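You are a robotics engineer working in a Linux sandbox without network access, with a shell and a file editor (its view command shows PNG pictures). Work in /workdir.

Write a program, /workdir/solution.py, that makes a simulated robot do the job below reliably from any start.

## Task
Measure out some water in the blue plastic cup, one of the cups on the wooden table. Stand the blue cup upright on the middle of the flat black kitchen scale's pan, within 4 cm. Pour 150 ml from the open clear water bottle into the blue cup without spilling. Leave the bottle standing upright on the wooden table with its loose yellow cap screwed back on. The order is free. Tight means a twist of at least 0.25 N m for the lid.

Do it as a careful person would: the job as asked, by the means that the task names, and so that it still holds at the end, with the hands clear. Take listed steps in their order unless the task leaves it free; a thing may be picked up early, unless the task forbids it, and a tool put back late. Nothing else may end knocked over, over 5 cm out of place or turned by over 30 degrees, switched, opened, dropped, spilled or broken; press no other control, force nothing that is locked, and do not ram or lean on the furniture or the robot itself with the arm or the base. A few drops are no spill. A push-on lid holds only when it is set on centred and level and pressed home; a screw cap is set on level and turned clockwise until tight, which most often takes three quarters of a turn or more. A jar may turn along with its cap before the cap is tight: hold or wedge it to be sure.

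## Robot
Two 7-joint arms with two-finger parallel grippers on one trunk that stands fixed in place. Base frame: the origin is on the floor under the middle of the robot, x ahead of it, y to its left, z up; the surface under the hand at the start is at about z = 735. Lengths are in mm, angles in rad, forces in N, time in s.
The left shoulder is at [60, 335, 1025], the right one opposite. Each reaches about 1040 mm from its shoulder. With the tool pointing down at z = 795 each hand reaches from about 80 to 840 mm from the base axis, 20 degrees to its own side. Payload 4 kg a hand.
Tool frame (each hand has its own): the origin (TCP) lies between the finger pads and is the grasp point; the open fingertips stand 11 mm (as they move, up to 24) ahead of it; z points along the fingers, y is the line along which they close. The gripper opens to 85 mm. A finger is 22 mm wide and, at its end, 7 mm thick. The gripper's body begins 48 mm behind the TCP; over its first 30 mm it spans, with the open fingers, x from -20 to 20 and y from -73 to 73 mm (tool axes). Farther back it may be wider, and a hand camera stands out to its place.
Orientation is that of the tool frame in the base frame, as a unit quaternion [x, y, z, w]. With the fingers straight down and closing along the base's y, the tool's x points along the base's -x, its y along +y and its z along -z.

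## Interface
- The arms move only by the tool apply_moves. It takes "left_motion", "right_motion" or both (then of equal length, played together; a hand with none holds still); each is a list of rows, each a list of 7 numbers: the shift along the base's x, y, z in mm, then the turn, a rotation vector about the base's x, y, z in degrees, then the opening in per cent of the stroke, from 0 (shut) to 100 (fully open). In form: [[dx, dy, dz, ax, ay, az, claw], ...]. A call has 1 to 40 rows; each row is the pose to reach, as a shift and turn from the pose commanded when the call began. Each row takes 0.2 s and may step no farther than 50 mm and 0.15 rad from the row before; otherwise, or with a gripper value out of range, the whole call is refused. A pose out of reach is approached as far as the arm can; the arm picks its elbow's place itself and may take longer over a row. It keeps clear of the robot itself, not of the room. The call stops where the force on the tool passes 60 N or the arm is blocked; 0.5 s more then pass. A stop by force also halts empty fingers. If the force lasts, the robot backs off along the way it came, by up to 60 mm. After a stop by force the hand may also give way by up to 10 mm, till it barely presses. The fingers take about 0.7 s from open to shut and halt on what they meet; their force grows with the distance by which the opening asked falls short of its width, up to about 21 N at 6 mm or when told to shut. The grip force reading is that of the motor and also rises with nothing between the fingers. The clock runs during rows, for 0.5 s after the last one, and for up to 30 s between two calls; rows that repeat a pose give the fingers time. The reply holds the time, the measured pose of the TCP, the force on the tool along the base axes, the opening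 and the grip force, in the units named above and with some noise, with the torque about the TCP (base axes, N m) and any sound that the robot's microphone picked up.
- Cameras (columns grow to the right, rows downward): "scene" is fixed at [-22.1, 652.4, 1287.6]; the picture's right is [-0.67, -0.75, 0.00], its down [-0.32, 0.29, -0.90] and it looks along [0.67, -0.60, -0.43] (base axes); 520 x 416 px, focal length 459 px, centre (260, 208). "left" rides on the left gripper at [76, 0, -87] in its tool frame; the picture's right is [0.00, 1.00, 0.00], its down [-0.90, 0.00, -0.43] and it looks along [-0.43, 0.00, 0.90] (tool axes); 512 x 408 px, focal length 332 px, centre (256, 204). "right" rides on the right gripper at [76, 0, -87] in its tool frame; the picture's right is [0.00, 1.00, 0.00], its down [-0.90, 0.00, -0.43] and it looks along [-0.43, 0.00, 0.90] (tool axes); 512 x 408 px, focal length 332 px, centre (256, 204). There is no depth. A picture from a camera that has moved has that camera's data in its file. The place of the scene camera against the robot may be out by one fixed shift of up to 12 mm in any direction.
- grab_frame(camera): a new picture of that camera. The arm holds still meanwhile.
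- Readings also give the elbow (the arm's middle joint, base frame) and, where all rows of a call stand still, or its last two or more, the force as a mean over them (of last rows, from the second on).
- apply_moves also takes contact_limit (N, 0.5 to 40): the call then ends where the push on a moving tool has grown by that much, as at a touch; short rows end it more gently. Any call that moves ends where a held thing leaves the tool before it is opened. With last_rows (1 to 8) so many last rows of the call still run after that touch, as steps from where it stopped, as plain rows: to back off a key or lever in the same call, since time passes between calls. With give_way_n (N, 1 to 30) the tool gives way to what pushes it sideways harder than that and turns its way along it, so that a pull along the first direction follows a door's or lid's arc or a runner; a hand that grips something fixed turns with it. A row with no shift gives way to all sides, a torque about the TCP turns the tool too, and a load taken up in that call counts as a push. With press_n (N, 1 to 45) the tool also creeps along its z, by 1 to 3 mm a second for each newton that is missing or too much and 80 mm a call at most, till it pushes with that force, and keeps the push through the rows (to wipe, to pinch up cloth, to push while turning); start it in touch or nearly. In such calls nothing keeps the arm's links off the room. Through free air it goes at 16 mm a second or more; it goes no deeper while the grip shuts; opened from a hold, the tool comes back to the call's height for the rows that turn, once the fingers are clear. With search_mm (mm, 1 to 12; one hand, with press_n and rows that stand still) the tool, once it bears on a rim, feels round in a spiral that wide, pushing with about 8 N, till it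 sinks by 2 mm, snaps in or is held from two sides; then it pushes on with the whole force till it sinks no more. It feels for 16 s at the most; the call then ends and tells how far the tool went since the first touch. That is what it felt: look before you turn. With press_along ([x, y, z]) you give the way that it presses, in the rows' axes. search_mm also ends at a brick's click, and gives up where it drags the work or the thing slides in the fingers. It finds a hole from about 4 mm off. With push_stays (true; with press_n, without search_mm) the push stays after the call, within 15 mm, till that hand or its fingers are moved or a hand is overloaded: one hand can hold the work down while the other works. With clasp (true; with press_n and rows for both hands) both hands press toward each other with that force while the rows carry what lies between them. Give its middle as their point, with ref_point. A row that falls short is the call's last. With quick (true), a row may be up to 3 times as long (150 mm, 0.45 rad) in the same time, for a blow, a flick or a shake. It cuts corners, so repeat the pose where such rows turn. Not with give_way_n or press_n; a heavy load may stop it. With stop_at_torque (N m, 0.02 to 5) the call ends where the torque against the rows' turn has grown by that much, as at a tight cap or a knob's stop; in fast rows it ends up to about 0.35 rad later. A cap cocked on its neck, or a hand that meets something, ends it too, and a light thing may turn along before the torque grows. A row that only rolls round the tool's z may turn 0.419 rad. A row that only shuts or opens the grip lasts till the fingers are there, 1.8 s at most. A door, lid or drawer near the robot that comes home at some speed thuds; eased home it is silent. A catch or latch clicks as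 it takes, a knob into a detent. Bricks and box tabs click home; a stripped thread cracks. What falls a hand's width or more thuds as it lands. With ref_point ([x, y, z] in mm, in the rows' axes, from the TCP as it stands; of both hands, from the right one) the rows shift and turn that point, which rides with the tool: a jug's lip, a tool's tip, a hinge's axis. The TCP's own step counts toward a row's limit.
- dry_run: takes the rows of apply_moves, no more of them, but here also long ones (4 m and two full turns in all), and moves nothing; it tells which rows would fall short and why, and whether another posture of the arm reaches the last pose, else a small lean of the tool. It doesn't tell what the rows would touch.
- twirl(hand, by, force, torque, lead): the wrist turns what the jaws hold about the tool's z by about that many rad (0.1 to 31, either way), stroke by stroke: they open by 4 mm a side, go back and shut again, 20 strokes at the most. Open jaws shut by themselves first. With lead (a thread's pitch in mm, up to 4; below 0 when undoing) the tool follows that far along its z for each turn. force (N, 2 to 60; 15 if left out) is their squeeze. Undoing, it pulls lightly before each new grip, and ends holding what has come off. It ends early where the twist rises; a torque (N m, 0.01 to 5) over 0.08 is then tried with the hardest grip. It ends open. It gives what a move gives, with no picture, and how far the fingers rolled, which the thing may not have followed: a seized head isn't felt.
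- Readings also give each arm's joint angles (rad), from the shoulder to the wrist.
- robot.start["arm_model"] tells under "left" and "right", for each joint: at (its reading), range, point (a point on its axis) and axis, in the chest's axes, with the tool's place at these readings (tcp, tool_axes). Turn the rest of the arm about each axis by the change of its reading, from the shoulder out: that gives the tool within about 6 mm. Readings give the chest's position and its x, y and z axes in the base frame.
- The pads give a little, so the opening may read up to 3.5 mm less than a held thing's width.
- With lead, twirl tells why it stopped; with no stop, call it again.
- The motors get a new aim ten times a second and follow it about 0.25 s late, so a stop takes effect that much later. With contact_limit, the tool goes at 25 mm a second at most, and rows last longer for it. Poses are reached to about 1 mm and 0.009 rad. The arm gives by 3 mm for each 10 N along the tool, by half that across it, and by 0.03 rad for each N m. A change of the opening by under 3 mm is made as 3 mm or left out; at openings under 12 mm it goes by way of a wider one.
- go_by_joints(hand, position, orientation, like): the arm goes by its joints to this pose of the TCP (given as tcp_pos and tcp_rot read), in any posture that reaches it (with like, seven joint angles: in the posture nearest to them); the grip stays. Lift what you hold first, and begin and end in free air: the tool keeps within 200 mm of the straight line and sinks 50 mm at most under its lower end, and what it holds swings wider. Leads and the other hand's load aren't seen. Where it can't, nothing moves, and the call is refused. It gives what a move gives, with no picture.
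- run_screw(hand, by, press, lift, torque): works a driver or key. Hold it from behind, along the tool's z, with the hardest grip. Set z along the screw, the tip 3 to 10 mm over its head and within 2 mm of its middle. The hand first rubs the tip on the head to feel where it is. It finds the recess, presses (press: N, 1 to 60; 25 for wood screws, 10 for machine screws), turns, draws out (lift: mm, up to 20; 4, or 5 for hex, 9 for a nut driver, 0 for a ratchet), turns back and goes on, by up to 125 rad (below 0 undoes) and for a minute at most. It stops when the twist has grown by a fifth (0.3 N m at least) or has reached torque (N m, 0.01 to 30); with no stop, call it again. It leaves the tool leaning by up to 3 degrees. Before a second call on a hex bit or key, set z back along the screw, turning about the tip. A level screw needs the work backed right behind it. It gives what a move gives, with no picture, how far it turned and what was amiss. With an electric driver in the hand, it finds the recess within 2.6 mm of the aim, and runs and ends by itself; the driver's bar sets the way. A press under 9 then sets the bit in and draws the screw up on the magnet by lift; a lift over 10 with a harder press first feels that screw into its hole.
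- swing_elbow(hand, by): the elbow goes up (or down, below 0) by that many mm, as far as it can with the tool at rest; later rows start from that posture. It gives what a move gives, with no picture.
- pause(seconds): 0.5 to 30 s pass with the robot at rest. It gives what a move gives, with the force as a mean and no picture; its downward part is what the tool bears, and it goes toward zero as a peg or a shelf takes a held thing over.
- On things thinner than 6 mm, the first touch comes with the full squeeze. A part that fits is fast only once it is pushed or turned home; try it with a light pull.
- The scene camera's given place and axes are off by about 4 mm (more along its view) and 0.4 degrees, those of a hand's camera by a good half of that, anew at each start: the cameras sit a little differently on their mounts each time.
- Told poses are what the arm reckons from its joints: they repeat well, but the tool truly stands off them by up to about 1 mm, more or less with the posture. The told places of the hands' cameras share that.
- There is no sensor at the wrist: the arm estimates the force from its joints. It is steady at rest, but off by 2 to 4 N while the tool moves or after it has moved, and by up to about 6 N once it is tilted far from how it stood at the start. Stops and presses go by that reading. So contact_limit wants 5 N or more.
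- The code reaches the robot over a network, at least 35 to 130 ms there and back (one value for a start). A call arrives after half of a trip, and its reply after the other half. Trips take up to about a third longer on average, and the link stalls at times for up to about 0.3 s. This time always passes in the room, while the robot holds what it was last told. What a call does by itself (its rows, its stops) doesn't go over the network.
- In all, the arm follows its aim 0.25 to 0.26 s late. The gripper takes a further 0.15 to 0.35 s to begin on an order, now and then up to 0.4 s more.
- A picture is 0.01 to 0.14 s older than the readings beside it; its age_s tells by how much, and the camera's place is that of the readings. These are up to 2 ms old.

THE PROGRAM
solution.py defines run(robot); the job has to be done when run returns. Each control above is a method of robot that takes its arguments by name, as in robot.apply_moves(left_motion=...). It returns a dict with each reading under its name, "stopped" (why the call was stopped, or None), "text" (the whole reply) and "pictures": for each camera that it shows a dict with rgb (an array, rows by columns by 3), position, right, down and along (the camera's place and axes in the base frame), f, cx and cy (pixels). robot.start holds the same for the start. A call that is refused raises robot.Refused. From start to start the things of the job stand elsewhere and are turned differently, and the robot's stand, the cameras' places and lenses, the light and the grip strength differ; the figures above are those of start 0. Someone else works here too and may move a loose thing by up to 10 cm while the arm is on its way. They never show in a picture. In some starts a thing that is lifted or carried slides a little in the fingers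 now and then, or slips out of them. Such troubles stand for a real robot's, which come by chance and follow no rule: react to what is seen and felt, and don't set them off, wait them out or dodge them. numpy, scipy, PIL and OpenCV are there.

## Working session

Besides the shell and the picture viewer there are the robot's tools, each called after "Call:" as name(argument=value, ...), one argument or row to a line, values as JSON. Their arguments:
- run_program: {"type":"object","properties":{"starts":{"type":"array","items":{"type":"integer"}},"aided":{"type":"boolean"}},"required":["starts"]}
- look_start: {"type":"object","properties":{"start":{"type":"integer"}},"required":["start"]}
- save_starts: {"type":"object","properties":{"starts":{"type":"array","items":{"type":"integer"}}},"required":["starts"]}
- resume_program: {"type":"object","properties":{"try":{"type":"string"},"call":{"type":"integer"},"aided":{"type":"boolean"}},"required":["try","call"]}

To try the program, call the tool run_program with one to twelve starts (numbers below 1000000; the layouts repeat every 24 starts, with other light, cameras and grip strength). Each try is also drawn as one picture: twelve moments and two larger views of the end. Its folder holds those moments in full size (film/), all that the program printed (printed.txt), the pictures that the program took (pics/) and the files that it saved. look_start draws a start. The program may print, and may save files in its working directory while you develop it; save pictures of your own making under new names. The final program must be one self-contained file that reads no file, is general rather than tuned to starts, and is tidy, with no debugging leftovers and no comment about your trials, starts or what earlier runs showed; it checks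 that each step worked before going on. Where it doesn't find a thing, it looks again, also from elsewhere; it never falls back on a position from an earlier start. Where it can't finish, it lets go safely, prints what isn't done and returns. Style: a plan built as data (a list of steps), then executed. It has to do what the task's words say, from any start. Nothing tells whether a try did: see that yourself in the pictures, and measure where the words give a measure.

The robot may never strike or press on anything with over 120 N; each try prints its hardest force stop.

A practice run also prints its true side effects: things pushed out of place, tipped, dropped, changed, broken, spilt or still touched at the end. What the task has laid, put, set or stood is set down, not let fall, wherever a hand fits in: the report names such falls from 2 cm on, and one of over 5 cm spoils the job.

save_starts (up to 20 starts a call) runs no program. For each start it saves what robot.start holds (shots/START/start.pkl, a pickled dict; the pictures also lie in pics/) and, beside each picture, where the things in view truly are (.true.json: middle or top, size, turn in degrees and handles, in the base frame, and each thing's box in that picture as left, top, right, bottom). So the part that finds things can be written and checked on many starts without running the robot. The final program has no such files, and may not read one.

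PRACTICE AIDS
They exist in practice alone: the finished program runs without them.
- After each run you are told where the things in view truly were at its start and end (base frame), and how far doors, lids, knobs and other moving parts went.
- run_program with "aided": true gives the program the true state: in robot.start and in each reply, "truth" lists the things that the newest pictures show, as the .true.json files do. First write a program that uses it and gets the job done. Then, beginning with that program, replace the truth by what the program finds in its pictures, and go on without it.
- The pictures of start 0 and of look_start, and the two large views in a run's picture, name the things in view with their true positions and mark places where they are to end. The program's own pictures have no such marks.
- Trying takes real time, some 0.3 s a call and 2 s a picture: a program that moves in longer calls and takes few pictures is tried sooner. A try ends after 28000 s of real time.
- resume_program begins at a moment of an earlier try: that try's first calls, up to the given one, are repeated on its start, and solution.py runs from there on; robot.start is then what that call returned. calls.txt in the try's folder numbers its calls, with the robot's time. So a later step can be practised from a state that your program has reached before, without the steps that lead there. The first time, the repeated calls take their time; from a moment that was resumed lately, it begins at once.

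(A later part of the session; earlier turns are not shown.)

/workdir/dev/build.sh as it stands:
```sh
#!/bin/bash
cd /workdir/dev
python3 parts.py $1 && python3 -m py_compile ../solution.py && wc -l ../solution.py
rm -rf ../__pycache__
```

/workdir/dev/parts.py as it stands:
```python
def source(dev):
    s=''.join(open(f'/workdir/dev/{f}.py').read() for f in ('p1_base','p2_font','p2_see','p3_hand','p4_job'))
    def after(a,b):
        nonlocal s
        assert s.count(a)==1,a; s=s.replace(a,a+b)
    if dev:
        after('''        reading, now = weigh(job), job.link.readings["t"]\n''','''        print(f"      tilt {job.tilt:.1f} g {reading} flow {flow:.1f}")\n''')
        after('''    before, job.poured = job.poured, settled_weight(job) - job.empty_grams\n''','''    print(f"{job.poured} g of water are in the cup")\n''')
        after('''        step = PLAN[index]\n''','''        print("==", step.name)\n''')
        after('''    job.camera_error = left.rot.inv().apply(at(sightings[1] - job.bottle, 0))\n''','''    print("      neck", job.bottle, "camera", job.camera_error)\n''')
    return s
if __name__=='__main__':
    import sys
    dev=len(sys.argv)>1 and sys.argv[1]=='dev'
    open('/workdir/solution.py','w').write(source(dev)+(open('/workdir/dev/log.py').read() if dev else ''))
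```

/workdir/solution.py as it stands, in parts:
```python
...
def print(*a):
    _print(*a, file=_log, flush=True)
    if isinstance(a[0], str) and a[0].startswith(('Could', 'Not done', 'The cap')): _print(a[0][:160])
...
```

```bash
cd /workdir/dev; python3 - <<'E'
import re
for f in ('p1_base','p2_font','p2_see','p3_hand','p4_job'):
    s=open(f+'.py').read()
    print(f, repr(s[:30]), repr(s[-40:]))
E
./build.sh; python3 - <<'E'
import re
s=open('/workdir/solution.py').read()
for m in re.finditer(r'\n{4,}',s): print('blank run at line', s[:m.start()].count('\n')+1)
print(max(len(l) for l in s.split('\n')))
import ast,collections
t=ast.parse(s)
names=collections.Counter(n.id for n in ast.walk(t) if isinstance(n,ast.Name))
names.update(n.attr for n in ast.walk(t) if isinstance(n,ast.Attribute))
for n in ast.walk(t):
    if isinstance(n,(ast.FunctionDef,ast.ClassDef)) and names[n.name]==0: print('unused def',n.name)
for n in t.body:
    if isinstance(n,ast.Assign):
        for x in ast.walk(n):
            if isinstance(x,ast.Name) and isinstance(x.ctx,ast.Store) and names[x.id]==1: print('unused const',x.id)
E
grep -n "print(" ../solution.py; python3 -m pyflakes ../solution.py 2>&1 | head
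```

```text
p1_base '"""Stand the blue cup on the k' 'est, 0)\n    return vias[cost.argmin()]\n\n'
p2_font '\n# ---------------------------' '        |            |     ..     |\n"""\n'
p2_see 'DIGIT_PITCH = 11.6\nTEXT_SIZE =' 'eading).apply(at(PANEL_TO_PAN, 0))[:2]\n\n'
p3_hand '\n\n# --------------------------' 'arm did not reach its working posture")\n'
p4_job '\n\n# --------------------------' 'in(step.name for step in PLAN[index:]))\n'
1493 ../solution.py
blank run at line 463
143
unused def run
1442:    print(f"The cap is on the bottle and the cup holds {job.poured} g of water.")
1444:        print(f"Not done: measure out {WANTED_G} g of water")
1482:            print(f"Could not {step.name}: {trouble}")
1492:                print(f"Could not let go: {trouble}")
1493:        print("Not done: " + "; ".join(step.name for step in PLAN[index:]))
python3.13: No module named pyflakes
```

```bash
cd /workdir/dev; python3 - <<'E'
s=open('p2_see.py').read(); open('p2_see.py','w').write(s.rstrip('\n')+'\n')
E
./build.sh; awk 'length>120' ../solution.py | grep -v '|$' | head; cp ../solution.py final_v7.txt
```

```text
1492 ../solution.py
```

Call:
run_program(
  starts=[122,123,124,125,126,127,128,129,130,131],
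)

```text
start 122: the program ran to its end; ended at 271 s after 259 calls; force stops 0; side effects: none; picture: runs/045_start122/film.png
truly, at the start (base frame, mm): blue plastic cup middle [765.0, 285.0, 795.0], turned -127.0 degrees; kitchen scale pan top [788.0, -20.0, 753.0], turned -90.0 degrees; water bottle middle [550.0, 154.0, 841.0], turned 29.0 degrees; wooden table extension top [714.0, -160.0, 735.0], turned -90.0 degrees; emergency stop button middle [575.0, 588.0, 1090.0], slid to 0.0 (shut 0.0, open 8.0); angle bracket middle [450.0, 110.0, 750.0], turned -65.0 degrees; round file middle [434.0, -214.0, 747.0], turned -78.0 degrees; enable button middle [505.0, 574.0, 853.0], slid to -0.0 (shut 0.0, open 4.0); cup marked SPARE middle [660.0, 150.0, 795.0], turned -90.0 degrees
truly, at the end (base frame, mm): blue plastic cup middle [791.0, -26.0, 813.0], turned -160.0 degrees; water bottle middle [526.0, -77.0, 841.0], turned 64.0 degrees; wooden table extension top [714.0, -160.0, 735.0], turned -90.0 degrees; lid middle [526.0, -77.0, 945.0], turned 32.0 degrees; cup marked SCREWS middle [490.0, -430.0, 795.0], turned -90.0 degrees; cup marked SPARE middle [660.0, 150.0, 795.0], turned -90.0 degrees; kitchen scale tare button middle [684.0, -75.0, 754.0], slid to -0.0 (shut 0.0, open 2.0); kitchen scale middle [770.0, -20.0, 744.0], turned -90.0 degrees; circuit board middle [660.0, -350.0, 741.0], turned -90.0 degrees; round file middle [434.0, -214.0, 747.0], turned -78.0 degrees; sponge middle [670.0, -180.0, 751.0]; angle bracket middle [450.0, 110.0, 750.0], turned -65.0 degrees
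truly, parts that move: emergency stop button slides from 0 (shut) to 8 (open) mm: 0 at the start, 0 to 0 on the way, 0 at the end; enable button slides from 0 (shut) to 4 (open) mm: -0 at the start, -0 to -0 on the way, -0 at the end; kitchen scale tare button slides from 0 (shut) to 2 (open) mm: -0 at the start, -0 to -0 on the way, -0 at the end; cabinet mains switch turns from -10 (shut) to 10 (open) degrees: 10 at the start, 10 to 10 on the way, 10 at the end; temperature dial turns from 0 (shut) to 270 (open) degrees: 0 at the start, 0 to 0 on the way, 0 at the end
The cap is on the bottle and the cup holds 147 g of water.

start 123: the program ran to its end; ended at 259 s after 253 calls; force stops 0; side effects: none; picture: runs/045_start123/film.png
truly, at the start (base frame, mm): blue plastic cup middle [920.0, 172.0, 795.0], turned -37.0 degrees; kitchen scale pan top [788.0, -20.0, 753.0], turned -90.0 degrees; water bottle middle [480.0, 12.0, 841.0], turned 110.0 degrees; wooden table extension top [714.0, -160.0, 735.0], turned -90.0 degrees; round file middle [434.0, -214.0, 747.0], turned -78.0 degrees; cup marked SCREWS middle [490.0, -430.0, 795.0], turned -90.0 degrees; sponge middle [670.0, -180.0, 751.0]; kitchen scale tare button middle [684.0, -75.0, 754.0], slid to -0.0 (shut 0.0, open 2.0); lid middle [550.0, 70.0, 741.0], turned -90.0 degrees
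truly, at the end (base frame, mm): blue plastic cup middle [794.0, -24.0, 813.0], turned -65.0 degrees; kitchen scale pan top [788.0, -20.0, 753.0], turned -90.0 degrees; water bottle middle [521.0, -81.0, 841.0], turned 100.0 degrees; wooden table extension top [714.0, -160.0, 735.0], turned -90.0 degrees; lid middle [521.0, -81.0, 945.0], turned 16.0 degrees; cup marked SCREWS middle [490.0, -430.0, 795.0], turned -90.0 degrees; cup marked SPARE middle [660.0, 150.0, 795.0], turned -90.0 degrees; kitchen scale tare button middle [684.0, -75.0, 754.0], slid to -0.0 (shut 0.0, open 2.0); kitchen scale middle [770.0, -20.0, 744.0], turned -90.0 degrees; circuit board middle [660.0, -350.0, 741.0], turned -90.0 degrees; round file middle [434.0, -214.0, 747.0], turned -78.0 degrees; sponge middle [670.0, -180.0, 751.0]; angle bracket middle [450.0, 110.0, 750.0], turned -65.0 degrees
truly, parts that move: kitchen scale tare button slides from 0 (shut) to 2 (open) mm: -0 at the start, -0 to -0 on the way, -0 at the end; temperature dial turns from 0 (shut) to 270 (open) degrees: 0 at the start, 0 to 0 on the way, 0 at the end
The cap is on the bottle and the cup holds 150 g of water.

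start 124: the program ran to its end; ended at 264 s after 251 calls; force stops 0; side effects: none; picture: runs/045_start124/film.png
truly, at the start (base frame, mm): blue plastic cup middle [772.0, 240.0, 795.0], turned -99.0 degrees; kitchen scale pan top [738.0, -20.0, 753.0], turned -90.0 degrees; water bottle middle [475.0, -64.0, 841.0], turned 153.0 degrees; wooden table extension top [664.0, -160.0, 735.0], turned -90.0 degrees; round file middle [384.0, -214.0, 747.0], turned -78.0 degrees; sponge middle [620.0, -180.0, 751.0]; kitchen scale tare button middle [634.0, -75.0, 754.0], slid to -0.0 (shut 0.0, open 2.0); cup marked SPARE middle [610.0, 150.0, 795.0], turned -90.0 degrees; lid middle [500.0, 70.0, 741.0], turned -90.0 degrees; cup marked SCREWS middle [440.0, -430.0, 795.0], turned -90.0 degrees; angle bracket middle [400.0, 110.0, 750.0], turned -65.0 degrees; emergency stop button middle [525.0, 588.0, 1090.0], slid to 0.0 (shut 0.0, open 8.0); circuit board middle [610.0, -350.0, 741.0], turned -90.0 degrees
truly, at the end (base frame, mm): blue plastic cup middle [741.0, -18.0, 813.0], turned -131.0 degrees; kitchen scale pan top [738.0, -20.0, 753.0], turned -90.0 degrees; water bottle middle [520.0, -80.0, 841.0], turned 142.0 degrees; wooden table extension top [664.0, -160.0, 735.0], turned -90.0 degrees; lid middle [520.0, -80.0, 945.0], turned 19.0 degrees; cup marked SCREWS middle [440.0, -430.0, 795.0], turned -90.0 degrees; cup marked SPARE middle [610.0, 150.0, 795.0], turned -90.0 degrees; kitchen scale tare button middle [634.0, -75.0, 754.0], slid to -0.0 (shut 0.0, open 2.0); kitchen scale middle [720.0, -20.0, 744.0], turned -90.0 degrees; circuit board middle [610.0, -350.0, 741.0], turned -90.0 degrees; sponge middle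 [620.0, -180.0, 751.0]; round file middle [384.0, -214.0, 747.0], turned -78.0 degrees; soldering iron middle [753.0, -310.0, 784.0], turned -90.0 degrees; steel parts dish middle [600.0, -550.0, 757.0], turned -90.0 degrees
truly, parts that move: kitchen scale tare button slides from 0 (shut) to 2 (open) mm: -0 at the start, -0 to -0 on the way, -0 at the end; emergency stop button slides from 0 (shut) to 8 (open) mm: 0 at the start, 0 to 0 on the way, 0 at the end; temperature dial turns from 0 (shut) to 270 (open) degrees: 0 at the start, 0 to 0 on the way, 0 at the end
The cap is on the bottle and the cup holds 150 g of water.

start 125: the program ran to its end; ended at 296 s after 267 calls; force stops 0; side effects: none; picture: runs/045_start125/film.png
truly, at the start (base frame, mm): blue plastic cup middle [817.0, 175.0, 795.0], turned 81.0 degrees; kitchen scale pan top [738.0, -70.0, 753.0], turned -90.0 degrees; water bottle middle [454.0, -65.0, 841.0], turned 23.0 degrees; wooden table extension top [664.0, -210.0, 735.0], turned -90.0 degrees; round file middle [384.0, -264.0, 747.0], turned -78.0 degrees; cup marked SPARE middle [610.0, 100.0, 795.0], turned -90.0 degrees; angle bracket middle [400.0, 60.0, 750.0], turned -65.0 degrees; lid middle [500.0, 20.0, 741.0], turned -90.0 degrees; cup marked SCREWS middle [440.0, -480.0, 795.0], turned -90.0 degrees; sponge middle [620.0, -230.0, 751.0]; kitchen scale tare button middle [634.0, -125.0, 754.0], slid to -0.0 (shut 0.0, open 2.0)
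truly, at the end (base frame, mm): blue plastic cup middle [742.0, -71.0, 813.0], turned 51.0 degrees; water bottle middle [475.0, -129.0, 841.0], turned 14.0 degrees; wooden table extension top [664.0, -210.0, 735.0], turned -90.0 degrees; lid middle [475.0, -129.0, 945.0], turned 166.0 degrees; cup marked SPARE middle [610.0, 100.0, 795.0], turned -90.0 degrees; cup marked SCREWS middle [440.0, -480.0, 795.0], turned -90.0 degrees; kitchen scale tare button middle [634.0, -125.0, 754.0], slid to -0.0 (shut 0.0, open 2.0); kitchen scale middle [720.0, -70.0, 744.0], turned -90.0 degrees; circuit board middle [610.0, -400.0, 741.0], turned -90.0 degrees; sponge middle [620.0, -230.0, 751.0]; round file middle [384.0, -264.0, 747.0], turned -78.0 degrees; soldering iron middle [753.0, -360.0, 784.0], turned -90.0 degrees; angle bracket middle [400.0, 60.0, 750.0], turned -65.0 degrees
truly, parts that move: kitchen scale tare button slides from 0 (shut) to 2 (open) mm: -0 at the start, -0 to -0 on the way, -0 at the end; station power switch turns from -10 (shut) to 10 (open) degrees: -10 at the start, -10 to -10 on the way, -10 at the end; temperature dial turns from 0 (shut) to 270 (open) degrees: 0 at the start, 0 to 0 on the way, 0 at the end
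Could not pick up the cap: stopped in row 14 (left hand): the held thing left the tool; the commanded pose is now the measured one
The cap is on the bottle and the cup holds 147 g of water.

start 126: the program ran to its end; ended at 271 s after 255 calls; force stops 0; side effects: none; picture: runs/045_start126/film.png
truly, at the start (base frame, mm): blue plastic cup middle [760.0, 284.0, 795.0], turned 9.0 degrees; kitchen scale pan top [788.0, -20.0, 753.0], turned -90.0 degrees; water bottle middle [522.0, -87.0, 841.0], turned 98.0 degrees; wooden table extension top [714.0, -160.0, 735.0], turned -90.0 degrees; round file middle [434.0, -214.0, 747.0], turned -78.0 degrees; angle bracket middle [450.0, 110.0, 750.0], turned -65.0 degrees; cup marked SPARE middle [660.0, 150.0, 795.0], turned -90.0 degrees; lid middle [550.0, 70.0, 741.0], turned -90.0 degrees; cup marked SCREWS middle [490.0, -430.0, 795.0], turned -90.0 degrees
truly, at the end (base frame, mm): blue plastic cup middle [785.0, -24.0, 813.0], turned -25.0 degrees; water bottle middle [525.0, -78.0, 841.0], turned 89.0 degrees; wooden table extension top [714.0, -160.0, 735.0], turned -90.0 degrees; lid middle [525.0, -78.0, 945.0], turned 142.0 degrees; cup marked SCREWS middle [490.0, -430.0, 795.0], turned -90.0 degrees; cup marked SPARE middle [660.0, 150.0, 795.0], turned -90.0 degrees; kitchen scale tare button middle [684.0, -75.0, 754.0], slid to -0.0 (shut 0.0, open 2.0); kitchen scale middle [770.0, -20.0, 744.0], turned -90.0 degrees; circuit board middle [660.0, -350.0, 741.0], turned -90.0 degrees; round file middle [434.0, -214.0, 747.0], turned -78.0 degrees; sponge middle [670.0, -180.0, 751.0]; angle bracket middle [450.0, 110.0, 750.0], turned -65.0 degrees
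truly, parts that move: kitchen scale tare button slides from 0 (shut) to 2 (open) mm: -0 at the start, -0 to -0 on the way, -0 at the end; enable button slides from 0 (shut) to 4 (open) mm: -0 at the start, -0 to -0 on the way, -0 at the end; cabinet mains switch turns from -10 (shut) to 10 (open) degrees: 10 at the start, 10 to 10 on the way, 10 at the end; temperature dial turns from 0 (shut) to 270 (open) degrees: 0 at the start, 0 to 0 on the way, 0 at the end
The cap is on the bottle and the cup holds 150 g of water.

start 127: the program ran to its end; ended at 271 s after 247 calls; force stops 0; side effects: none; picture: runs/045_start127/film.png
truly, at the start (base frame, mm): blue plastic cup middle [1007.0, 53.0, 795.0], turned 56.0 degrees; kitchen scale pan top [788.0, -70.0, 753.0], turned -90.0 degrees; water bottle middle [442.0, -82.0, 841.0], turned -156.0 degrees; wooden table extension top [714.0, -210.0, 735.0], turned -90.0 degrees; angle bracket middle [450.0, 60.0, 750.0], turned -65.0 degrees; cup marked SPARE middle [660.0, 100.0, 795.0], turned -90.0 degrees; lid middle [550.0, 20.0, 741.0], turned -90.0 degrees; round file middle [434.0, -264.0, 747.0], turned -78.0 degrees; cup marked SCREWS middle [490.0, -480.0, 795.0], turned -90.0 degrees
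truly, at the end (base frame, mm): blue plastic cup middle [793.0, -65.0, 813.0], turned 44.0 degrees; water bottle middle [484.0, -118.0, 841.0], turned -150.0 degrees; wooden table extension top [714.0, -210.0, 735.0], turned -90.0 degrees; lid middle [484.0, -118.0, 945.0], turned 15.0 degrees; cup marked SPARE middle [660.0, 100.0, 795.0], turned -90.0 degrees; cup marked SCREWS middle [490.0, -480.0, 795.0], turned -90.0 degrees; kitchen scale tare button middle [684.0, -125.0, 754.0], slid to -0.0 (shut 0.0, open 2.0); kitchen scale middle [770.0, -70.0, 744.0], turned -90.0 degrees; round file middle [434.0, -264.0, 747.0], turned -78.0 degrees; circuit board middle [660.0, -400.0, 741.0], turned -90.0 degrees; sponge middle [670.0, -230.0, 751.0]; angle bracket middle [450.0, 60.0, 750.0], turned -65.0 degrees
truly, parts that move: kitchen scale tare button slides from 0 (shut) to 2 (open) mm: -0 at the start, -0 to -0 on the way, -0 at the end; temperature dial turns from 0 (shut) to 270 (open) degrees: 0 at the start, 0 to 0 on the way, 0 at the end; station power switch turns from -10 (shut) to 10 (open) degrees: -10 at the start, -10 to -10 on the way, -10 at the end
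The cap is on the bottle and the cup holds 150 g of water.

start 128: the program ran to its end; ended at 889 s after 671 calls; force stops 0; side effects: none; picture: runs/045_start128/film.png
truly, at the start (base frame, mm): blue plastic cup middle [828.0, 160.0, 795.0], turned 91.0 degrees; kitchen scale pan top [788.0, -70.0, 753.0], turned -90.0 degrees; water bottle middle [435.0, -89.0, 841.0], turned 28.0 degrees; wooden table extension top [714.0, -210.0, 735.0], turned -90.0 degrees; angle bracket middle [450.0, 60.0, 750.0], turned -65.0 degrees; cup marked SPARE middle [660.0, 100.0, 795.0], turned -90.0 degrees; round file middle [434.0, -264.0, 747.0], turned -78.0 degrees; lid middle [550.0, 20.0, 741.0], turned -90.0 degrees
truly, at the end (base frame, mm): blue plastic cup middle [795.0, -74.0, 813.0], turned 52.0 degrees; kitchen scale pan top [788.0, -70.0, 753.0], turned -90.0 degrees; water bottle middle [485.0, -120.0, 841.0], turned 28.0 degrees; wooden table extension top [714.0, -210.0, 735.0], turned -90.0 degrees; drive cabinet middle [707.0, 513.0, 905.0], turned -73.0 degrees; cup marked SCREWS middle [490.0, -480.0, 795.0], turned -90.0 degrees; cup marked SPARE middle [660.0, 100.0, 795.0], turned -90.0 degrees; round file middle [434.0, -264.0, 747.0], turned -78.0 degrees; circuit board middle [660.0, -400.0, 741.0], turned -90.0 degrees; sponge middle [670.0, -230.0, 751.0]
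truly, parts that move: kitchen scale tare button slides from 0 (shut) to 2 (open) mm: -0 at the start, -0 to -0 on the way, -0 at the end; temperature dial turns from 0 (shut) to 270 (open) degrees: 0 at the start, 0 to 0 on the way, 0 at the end; station power switch turns from -10 (shut) to 10 (open) degrees: -10 at the start, -10 to -10 on the way, -10 at the end
Could not set the cap on the bottle: stopped in row 4 (left hand): the held thing left the tool; the commanded pose is now the measured one
Could not pick up the cap: the cap is nowhere to be seen
Could not pick up the cap: the cap is nowhere to be seen
Could not pick up the cap: the cap is nowhere to be seen
Could not pick up the cap: the cap is nowhere to be seen
Could not pick up the cap: the cap is nowhere to be seen
Could not pick up the cap: the cap is nowhere to be seen
Could not pick up the cap: the cap is nowhere to be seen
Could not pick up the cap: the cap is nowhere to be seen
Could not pick up the cap: the cap is nowhere to be seen
Could not pick up the cap: the cap is nowhere to be seen
Could not pick up the cap: the cap is nowhere to be seen
Could not pick up the cap: the cap is nowhere to be seen
Could not pick up the cap: the cap is nowhere to be seen
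Could not pick up the cap: the cap is nowhere to be seen
Could not pick up the cap: the cap is nowhere to be seen
Could not pick up the cap: the cap is nowhere to be seen
Not done: pick up the cap; set the cap on the bottle; screw the cap tight; take the hands away; check the result

start 129: the program ran to its end; ended at 289 s after 279 calls; force stops 0; side effects: none; picture: runs/045_start129/film.png
truly, at the start (base frame, mm): blue plastic cup middle [809.0, 119.0, 795.0], turned -94.0 degrees; kitchen scale pan top [738.0, -70.0, 753.0], turned -90.0 degrees; water bottle middle [361.0, -69.0, 841.0], turned -115.0 degrees; wooden table extension top [664.0, -210.0, 735.0], turned -90.0 degrees; emergency stop button middle [525.0, 538.0, 1090.0], slid to 0.0 (shut 0.0, open 8.0); enable button middle [455.0, 524.0, 853.0], slid to -0.0 (shut 0.0, open 4.0); round file middle [384.0, -264.0, 747.0], turned -78.0 degrees; cup marked SCREWS middle [440.0, -480.0, 795.0], turned -90.0 degrees; sponge middle [620.0, -230.0, 751.0]; solder spool middle [348.0, 613.0, 750.0], turned -90.0 degrees; drive cabinet middle [657.0, 513.0, 905.0], turned -73.0 degrees; kitchen scale tare button middle [634.0, -125.0, 754.0], slid to -0.0 (shut 0.0, open 2.0); cabinet mains switch middle [459.0, 523.0, 762.0], turned to 10.0 degrees (shut -10.0, open 10.0); lid middle [500.0, 20.0, 741.0], turned -90.0 degrees; circuit board middle [610.0, -400.0, 741.0], turned -90.0 degrees
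truly, at the end (base frame, mm): blue plastic cup middle [741.0, -64.0, 813.0], turned -113.0 degrees; kitchen scale pan top [738.0, -70.0, 753.0], turned -90.0 degrees; water bottle middle [474.0, -127.0, 841.0], turned -142.0 degrees; wooden table extension top [664.0, -210.0, 735.0], turned -90.0 degrees; lid middle [474.0, -127.0, 945.0], turned 17.0 degrees; cup marked SPARE middle [610.0, 100.0, 795.0], turned -90.0 degrees; cup marked SCREWS middle [440.0, -480.0, 795.0], turned -90.0 degrees; kitchen scale tare button middle [634.0, -125.0, 754.0], slid to -0.0 (shut 0.0, open 2.0); kitchen scale middle [720.0, -70.0, 744.0], turned -90.0 degrees; circuit board middle [610.0, -400.0, 741.0], turned -90.0 degrees; sponge middle [620.0, -230.0, 751.0]; round file middle [384.0, -264.0, 747.0], turned -78.0 degrees; soldering iron middle [753.0, -360.0, 784.0], turned -90.0 degrees; angle bracket middle [400.0, 60.0, 750.0], turned -65.0 degrees
truly, parts that move: emergency stop button slides from 0 (shut) to 8 (open) mm: 0 at the start, 0 to 0 on the way, 0 at the end; enable button slides from 0 (shut) to 4 (open) mm: -0 at the start, -0 to -0 on the way, -0 at the end; kitchen scale tare button slides from 0 (shut) to 2 (open) mm: -0 at the start, -0 to -0 on the way, -0 at the end; cabinet mains switch turns from -10 (shut) to 10 (open) degrees: 10 at the start, 10 to 10 on the way, 10 at the end; station power switch turns from -10 (shut) to 10 (open) degrees: -10 at the start, -10 to -10 on the way, -10 at the end; temperature dial turns from 0 (shut) to 270 (open) degrees: 0 at the start, 0 to 0 on the way, 0 at the end
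Could not pick up the blue cup: it was lost from sight on the way in
The cap is on the bottle and the cup holds 150 g of water.

start 130: the program ran to its end; ended at 281 s after 256 calls; force stops 0; side effects: none; picture: runs/045_start130/film.png
truly, at the start (base frame, mm): blue plastic cup middle [894.0, 174.0, 795.0], turned -170.0 degrees; kitchen scale pan top [788.0, -70.0, 753.0], turned -90.0 degrees; water bottle middle [554.0, -148.0, 841.0], turned -45.0 degrees; wooden table extension top [714.0, -210.0, 735.0], turned -90.0 degrees; emergency stop button middle [575.0, 538.0, 1090.0], slid to 0.0 (shut 0.0, open 8.0); round file middle [434.0, -264.0, 747.0], turned -78.0 degrees; enable button middle [505.0, 524.0, 853.0], slid to -0.0 (shut 0.0, open 4.0); cup marked SCREWS middle [490.0, -480.0, 795.0], turned -90.0 degrees; solder spool middle [398.0, 613.0, 750.0], turned -90.0 degrees; sponge middle [670.0, -230.0, 751.0]; lid middle [550.0, 20.0, 741.0], turned -90.0 degrees; cabinet mains switch middle [510.0, 523.0, 762.0], turned to 10.0 degrees (shut -10.0, open 10.0); kitchen scale tare button middle [684.0, -125.0, 754.0], slid to -0.0 (shut 0.0, open 2.0); angle bracket middle [450.0, 60.0, 750.0], turned -65.0 degrees
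truly, at the end (base frame, mm): blue plastic cup middle [791.0, -75.0, 813.0], turned 165.0 degrees; water bottle middle [483.0, -111.0, 841.0], turned -30.0 degrees; wooden table extension top [714.0, -210.0, 735.0], turned -90.0 degrees; lid middle [483.0, -111.0, 945.0], turned 16.0 degrees; cup marked SPARE middle [660.0, 100.0, 795.0], turned -90.0 degrees; cup marked SCREWS middle [490.0, -480.0, 795.0], turned -90.0 degrees; kitchen scale tare button middle [684.0, -125.0, 754.0], slid to -0.0 (shut 0.0, open 2.0); kitchen scale middle [770.0, -70.0, 744.0], turned -90.0 degrees; round file middle [434.0, -264.0, 747.0], turned -78.0 degrees; circuit board middle [660.0, -400.0, 741.0], turned -90.0 degrees; sponge middle [670.0, -230.0, 751.0]; angle bracket middle [450.0, 60.0, 750.0], turned -65.0 degrees
truly, parts that move: emergency stop button slides from 0 (shut) to 8 (open) mm: 0 at the start, 0 to 0 on the way, 0 at the end; enable button slides from 0 (shut) to 4 (open) mm: -0 at the start, -0 to -0 on the way, -0 at the end; cabinet mains switch turns from -10 (shut) to 10 (open) degrees: 10 at the start, 10 to 10 on the way, 10 at the end; kitchen scale tare button slides from 0 (shut) to 2 (open) mm: -0 at the start, -0 to -0 on the way, -0 at the end; temperature dial turns from 0 (shut) to 270 (open) degrees: 0 at the start, 0 to 0 on the way, 0 at the end
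Could not pick up the blue cup: it was lost from sight on the way in
The cap is on the bottle and the cup holds 148 g of water.

start 131: the program ran to its end; ended at 269 s after 253 calls; force stops 0; side effects: none; picture: runs/045_start131/film.png
truly, at the start (base frame, mm): blue plastic cup middle [786.0, 209.0, 795.0], turned -8.0 degrees; kitchen scale pan top [738.0, -70.0, 753.0], turned -90.0 degrees; water bottle middle [553.0, -59.0, 841.0], turned 111.0 degrees; wooden table extension top [664.0, -210.0, 735.0], turned -90.0 degrees; cup marked SPARE middle [610.0, 100.0, 795.0], turned -90.0 degrees; angle bracket middle [400.0, 60.0, 750.0], turned -65.0 degrees; lid middle [500.0, 20.0, 741.0], turned -90.0 degrees; round file middle [384.0, -264.0, 747.0], turned -78.0 degrees; drive cabinet middle [657.0, 513.0, 905.0], turned -73.0 degrees
truly, at the end (base frame, mm): blue plastic cup middle [743.0, -78.0, 813.0], turned -36.0 degrees; kitchen scale pan top [738.0, -70.0, 753.0], turned -90.0 degrees; water bottle middle [476.0, -124.0, 841.0], turned 115.0 degrees; wooden table extension top [664.0, -210.0, 735.0], turned -90.0 degrees; lid middle [476.0, -124.0, 945.0], turned 138.0 degrees; cup marked SPARE middle [610.0, 100.0, 795.0], turned -90.0 degrees; cup marked SCREWS middle [440.0, -480.0, 795.0], turned -90.0 degrees; kitchen scale tare button middle [634.0, -125.0, 754.0], slid to -0.0 (shut 0.0, open 2.0); kitchen scale middle [720.0, -70.0, 744.0], turned -90.0 degrees; circuit board middle [610.0, -400.0, 741.0], turned -90.0 degrees; sponge middle [620.0, -230.0, 751.0]; round file middle [384.0, -264.0, 747.0], turned -78.0 degrees; soldering iron middle [753.0, -360.0, 784.0], turned -90.0 degrees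; angle bracket middle [400.0, 60.0, 750.0], turned -65.0 degrees
truly, parts that move: kitchen scale tare button slides from 0 (shut) to 2 (open) mm: -0 at the start, -0 to -0 on the way, -0 at the end; temperature dial turns from 0 (shut) to 270 (open) degrees: 0 at the start, 0 to 0 on the way, 0 at the end
The cap is on the bottle and the cup holds 149 g of water.
```

View /workdir/runs/045_start128/film.png

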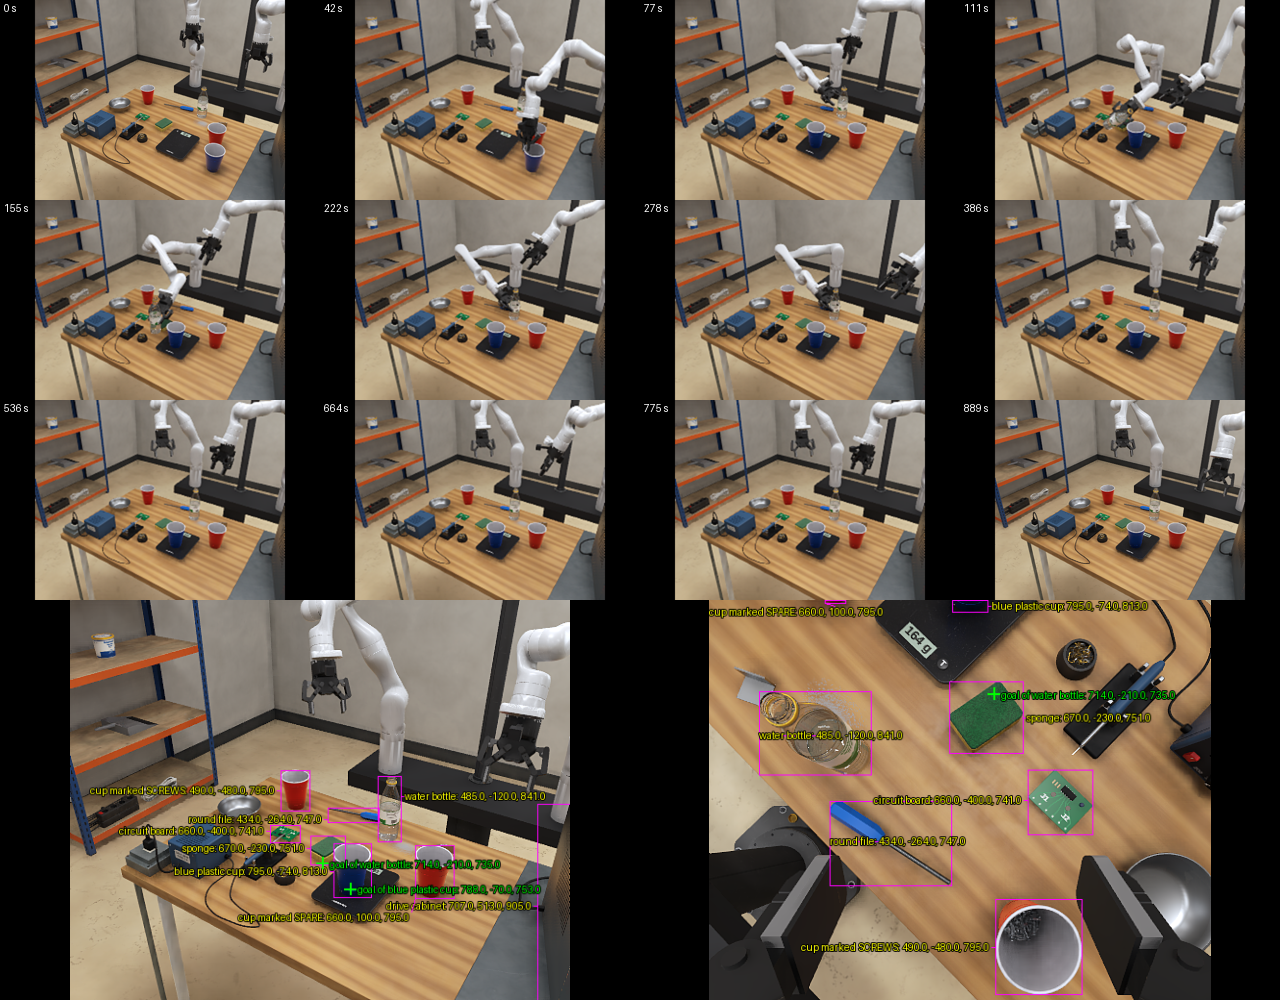

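```bash
cd /workdir/runs/045_start128; ls; ls film; ls pics | wc -l; sed -n 205,260p calls.txt | cut -c1-200; cat /workdir/dev/pm.py
```

```text
calls.txt
film
film.png
pics
printed.txt
solution.py
00_0s.png
01_42s.png
02_77s.png
03_111s.png
04_155s.png
05_222s.png
06_278s.png
07_386s.png
08_536s.png
09_664s.png
10_775s.png
11_889s.png
602
205 184.1 s apply_moves
206 184.2 s grab_frame
207 188.8 s apply_moves
208 193.4 s apply_moves
209 193.6 s grab_frame
210 198.4 s apply_moves
211 200.8 s go_by_joints
212 201.7 s apply_moves
213 201.8 s grab_frame
214 202.2 s dry_run
215 202.3 s dry_run
216 204.7 s apply_moves
217 204.8 s grab_frame
218 205.6 s apply_moves
219 205.8 s grab_frame
220 207.5 s apply_moves
221 207.6 s grab_frame
222 208.8 s apply_moves
223 209.2 s grab_frame
224 210.2 s apply_moves
225 210.4 s grab_frame
226 212.1 s apply_moves
227 215.5 s apply_moves
228 216.6 s apply_moves
229 218.2 s apply_moves
230 219.5 s apply_moves
231 222.3 s apply_moves
232 224.5 s go_by_joints
233 226.4 s apply_moves
234 231.0 s apply_moves
235 231.1 s grab_frame
236 235.7 s apply_moves
237 240.3 s apply_moves
238 240.4 s grab_frame
239 245.3 s apply_moves
240 247.7 s go_by_joints
241 248.5 s apply_moves
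242 248.6 s grab_frame
243 251.1 s apply_moves
244 251.2 s grab_frame
245 255.5 s apply_moves
246 255.6 s grab_frame
247 258.7 s apply_moves
248 258.9 s grab_frame
249 261.1 s apply_moves
250 261.2 s grab_frame
251 263.4 s apply_moves
252 263.5 s grab_frame
253 266.6 s apply_moves
254 266.7 s grab_frame
255 269.2 s apply_moves
256 269.3 s grab_frame
257 273.2 s apply_moves
258 273.3 s grab_frame
259 275.4 s apply_moves
260 275.6 s grab_frame
import sys,json
from PIL import Image,ImageDraw
run=sys.argv[1]; cols=int(sys.argv[2]); sc=float(sys.argv[3]); names=sys.argv[4:]
w,h=int(512*sc),int(408*sc); m=Image.new('RGB',(w*cols,h*((len(names)+cols-1)//cols)))
for i,n in enumerate(names):
    if '_' not in n: n+='_left'
    a=Image.open(f'/workdir/runs/{run}/pics/{n}.png').resize((w,h),Image.LANCZOS); j=json.load(open(f'/workdir/runs/{run}/pics/{n}.json'))
    ImageDraw.Draw(a).text((3,3),n+' '+str([round(x) for x in j['position']]),fill='white'); m.paste(a,(w*(i%cols),h*(i//cols)))
m.save('/workdir/dev/g.png')
```

```bash
cd /workdir/dev; ls ../runs/045_start128/pics | grep png | awk -F_ '$1>=225 && $1<=275' | tr '\n' ' '; python3 pm.py 045_start128 4 0.75 235 238 242 244 246 248 250 252 254 256 258 260
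```

```text
228_left.png 233_left.png 236_left.png 241_left.png 245_left.png 247_left.png 249_left.png 251_left.png 254_left.png 265_left.png 269_left.png 274_left.png Traceback (most recent call last):
  File "/workdir/dev/pm.py", line 7, in <module>
    a=Image.open(f'/workdir/runs/{run}/pics/{n}.png').resize((w,h),Image.LANCZOS); j=json.load(open(f'/workdir/runs/{run}/pics/{n}.json'))
      ~~~~~~~~~~^^^^^^^^^^^^^^^^^^^^^^^^^^^^^^^^^^^^^
    fp = builtins.open(filename, "rb")
FileNotFoundError: [Errno 2] No such file or directory: '/workdir/runs/045_start128/pics/235_left.png'
```

```bash
cd /workdir/dev; ls ../runs/045_start128/pics | grep png | tr '\n' ' ' | cut -c1-2600; grep -c grab_frame ../runs/045_start128/calls.txt; awk '$1<=226' ../runs/045_start128/calls.txt | grep -c grab_frame
```

```text
000_left.png 000_right.png 000_scene.png 007_left.png 009_right.png 012_left.png 014_left.png 020_left.png 024_left.png 026_left.png 028_left.png 039_left.png 041_left.png 042_left.png 045_left.png 052_left.png 056_left.png 059_left.png 061_left.png 063_left.png 066_left.png 068_left.png 073_right.png 075_right.png 077_right.png 080_right.png 082_right.png 084_right.png 087_right.png 089_right.png 091_right.png 093_right.png 096_right.png 098_right.png 101_left.png 104_left.png 105_left.png 106_right.png 108_right.png 110_left.png 111_right.png 114_left.png 115_right.png 117_left.png 118_right.png 120_left.png 121_right.png 123_left.png 124_right.png 126_left.png 127_right.png 129_left.png 131_right.png 133_left.png 134_right.png 136_left.png 137_right.png 139_left.png 140_right.png 142_left.png 143_right.png 145_left.png 146_right.png 149_left.png 150_right.png 152_left.png 154_left.png 156_left.png 158_left.png 160_left.png 162_left.png 165_left.png 167_left.png 169_left.png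 171_left.png 173_left.png 175_left.png 177_left.png 180_left.png 182_left.png 184_left.png 186_left.png 188_left.png 190_left.png 192_left.png 194_left.png 197_left.png 199_left.png 203_right.png 205_right.png 207_right.png 209_right.png 211_right.png 213_right.png 215_right.png 218_right.png 220_right.png 222_right.png 228_left.png 233_left.png 236_left.png 241_left.png 245_left.png 247_left.png 249_left.png 251_left.png 254_left.png 265_left.png 269_left.png 274_left.png 276_left.png 278_left.png 280_left.png 282_left.png 285_left.png 287_left.png 289_left.png 291_left.png 293_left.png 296_left.png 298_left.png 306_left.png 308_left.png 310_left.png 312_left.png 314_left.png 317_left.png 319_left.png 321_left.png 323_left.png 325_left.png 327_left.png 330_left.png 335_left.png 337_left.png 339_left.png 342_left.png 344_left.png 346_left.png 348_left.png 350_left.png 352_left.png 354_left.png 357_left.png 359_left.png 364_left.png 366_left.png 368_left.png 371_left.png 373_left.png 375_left.png 377_left.png 379_left.png 381_left.png 383_left.png 385_left.png 388_left.png 393_left.png 395_left.png 397_left.png 399_left.png 401_left.png 404_left.png 406_left.png 408_left.png 410_left.png 412_left.png 414_left.png 416_left.png 422_left.png 424_left.png 426_left.png 428_left.png 430_left.png 432_left.png 434_left.png 436_left.png 439_left.png 441_left.png 443_left.png 445_left.png 450_left.png 452_left.png 454_left.png 457_left.png 459_left.png 461_left.png 463_left.png 465_left.png 467_left.png 469_left.png 471_left.png 473_left.png 479_left.png 481_left.png 483_left.png 485_left.png
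298
104
```

```bash
cd /workdir/dev; python3 pm.py 045_start128 4 0.75 254 265 269 274 276 278 280 282 285 287 289 291
```

```text
(no output)
```

View /workdir/dev/g.png

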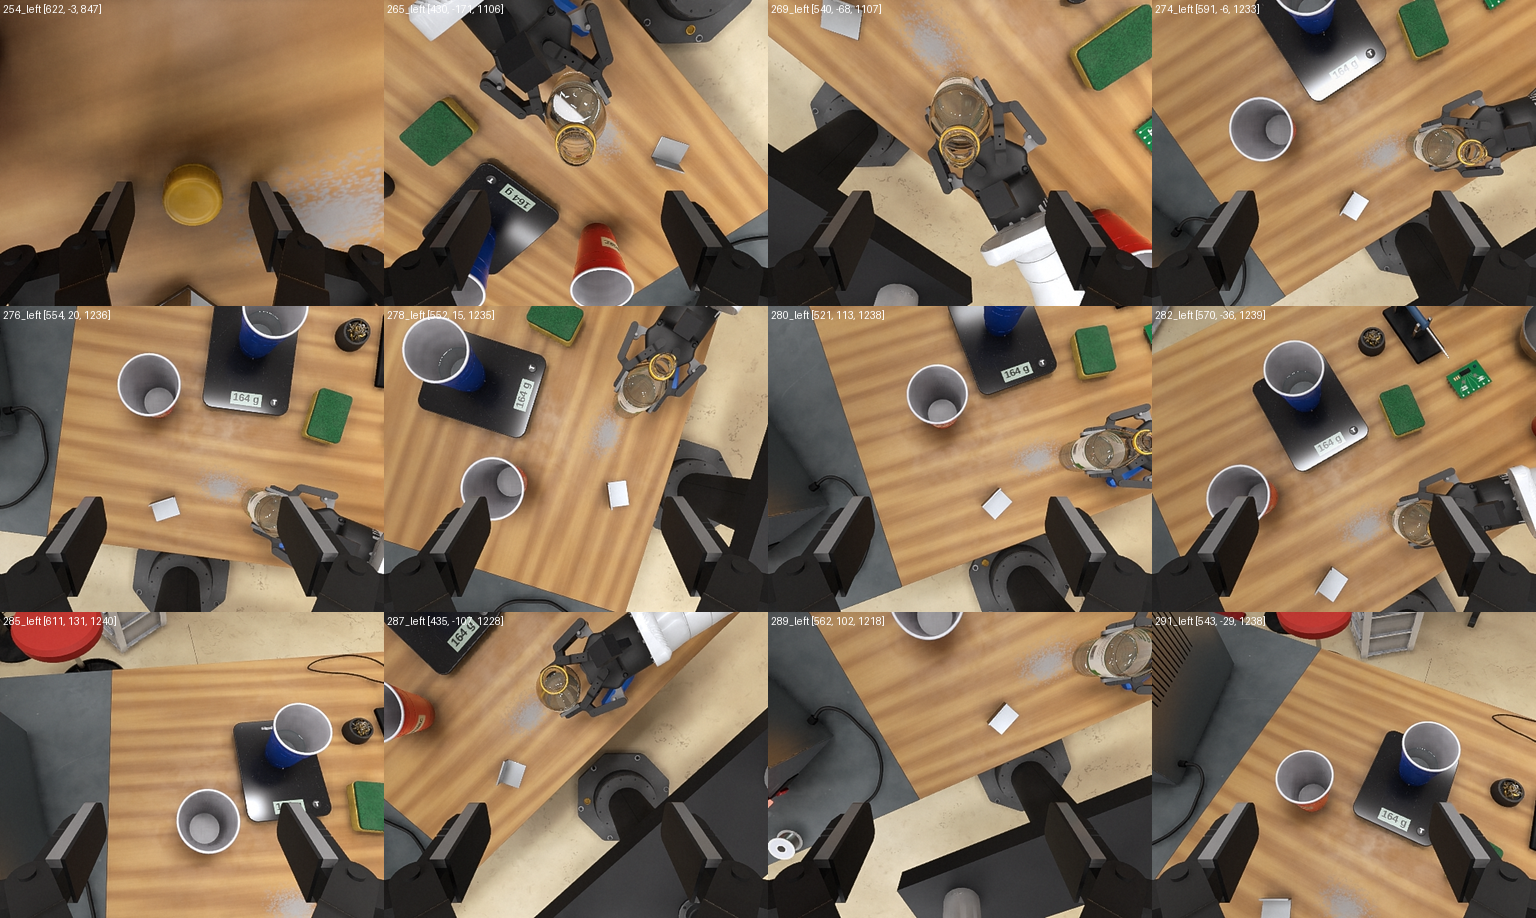

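```bash
cd /workdir/runs; for d in */; do d=${d%/}; f=$d/printed.txt; [ -f $f ] || continue; n=$(grep -c "left the tool" $f); m=$(grep -c "nowhere to be seen" $f); nd=$(grep -c "^Not done" $f); ok=$(grep -c "cap is on the bottle" $f); if [ $n -gt 0 ] || [ $m -gt 0 ] || [ $nd -gt 0 ]; then echo "$d slips=$n nowhere=$m notdone=$nd ok=$ok"; fi; done; ls -d */ | wc -l; ls -d */ | cut -d_ -f1 | uniq -c | tr '\n' ';'
```

```text
011_start2 slips=0 nowhere=0 notdone=1 ok=0
011_start20 slips=0 nowhere=0 notdone=1 ok=0
014_start27 slips=0 nowhere=0 notdone=1 ok=0
014_start38 slips=1 nowhere=0 notdone=1 ok=0
015_start38 slips=0 nowhere=0 notdone=1 ok=0
016_start38 slips=1 nowhere=0 notdone=0 ok=1
018_start27 slips=0 nowhere=0 notdone=1 ok=0
018_start52 slips=1 nowhere=0 notdone=0 ok=1
024_start67 slips=1 nowhere=0 notdone=0 ok=1
024_start79 slips=1 nowhere=0 notdone=0 ok=1
025_start72 slips=1 nowhere=0 notdone=1 ok=0
025_start74 slips=1 nowhere=0 notdone=1 ok=0
027_start72 slips=1 nowhere=0 notdone=0 ok=1
028_start72 slips=0 nowhere=0 notdone=1 ok=0
031_start84 slips=1 nowhere=0 notdone=0 ok=1
035_start114 slips=1 nowhere=0 notdone=0 ok=1
035_start118 slips=3 nowhere=0 notdone=1 ok=0
039_start118 slips=4 nowhere=0 notdone=0 ok=0
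040_start118 slips=2 nowhere=0 notdone=1 ok=0
044_start118 slips=1 nowhere=0 notdone=0 ok=1
045_start125 slips=1 nowhere=0 notdone=0 ok=1
045_start128 slips=1 nowhere=16 notdone=1 ok=0
139
      1 003;      1 004;      1 005;      1 006;      1 007;      1 008;      1 009;      2 010;      8 011;      8 012;      1 013;     10 014;      1 015;      1 016;      1 017;      8 018;     10 019;      1 020;      1 021;      1 022;      1 023;      9 024;      8 025;      1 026;      2 027;      1 028;      6 029;      1 030;      8 031;      4 032;      8 033;      1 034;     10 035;      1 036;      1 037;      1 038;      1 039;      1 040;      1 041;      1 042;      1 043;      1 044;     10 045;
```

```bash
cd /workdir/dev; ls ../runs/045_start129/pics | grep png | head -24 | tr '\n' ' '; echo;  ls ../runs/045_start130/pics | grep png | head -24 | tr '\n' ' '
```

```text
000_left.png 000_right.png 000_scene.png 007_left.png 009_right.png 012_left.png 014_left.png 020_left.png 024_left.png 026_left.png 034_left.png 038_left.png 040_left.png 043_left.png 053_left.png 055_left.png 056_left.png 059_left.png 066_left.png 068_left.png 071_left.png 073_left.png 076_left.png 078_left.png 
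000_left.png 000_right.png 000_scene.png 007_left.png 009_right.png 012_left.png 014_left.png 020_left.png 024_left.png 026_left.png 035_left.png 038_left.png 041_left.png 043_left.png 053_left.png 055_left.png 056_left.png 058_left.png 066_left.png 070_left.png 073_left.png 075_left.png 077_left.png 079_left.png 
```

```bash
cd /workdir/dev; python3 pm.py 045_start129 4 0.7 020 024 026 034; cp g.png g1.png; python3 pm.py 045_start130 4 0.7 020 024 026 035; python3 - <<'E'
from PIL import Image
a=Image.open('/workdir/dev/g1.png'); b=Image.open('/workdir/dev/g.png')
m=Image.new('RGB',(a.width,a.height*2)); m.paste(a,(0,0)); m.paste(b,(0,a.height)); m.save('/workdir/dev/g.png')
E
```

```text
(no output)
```

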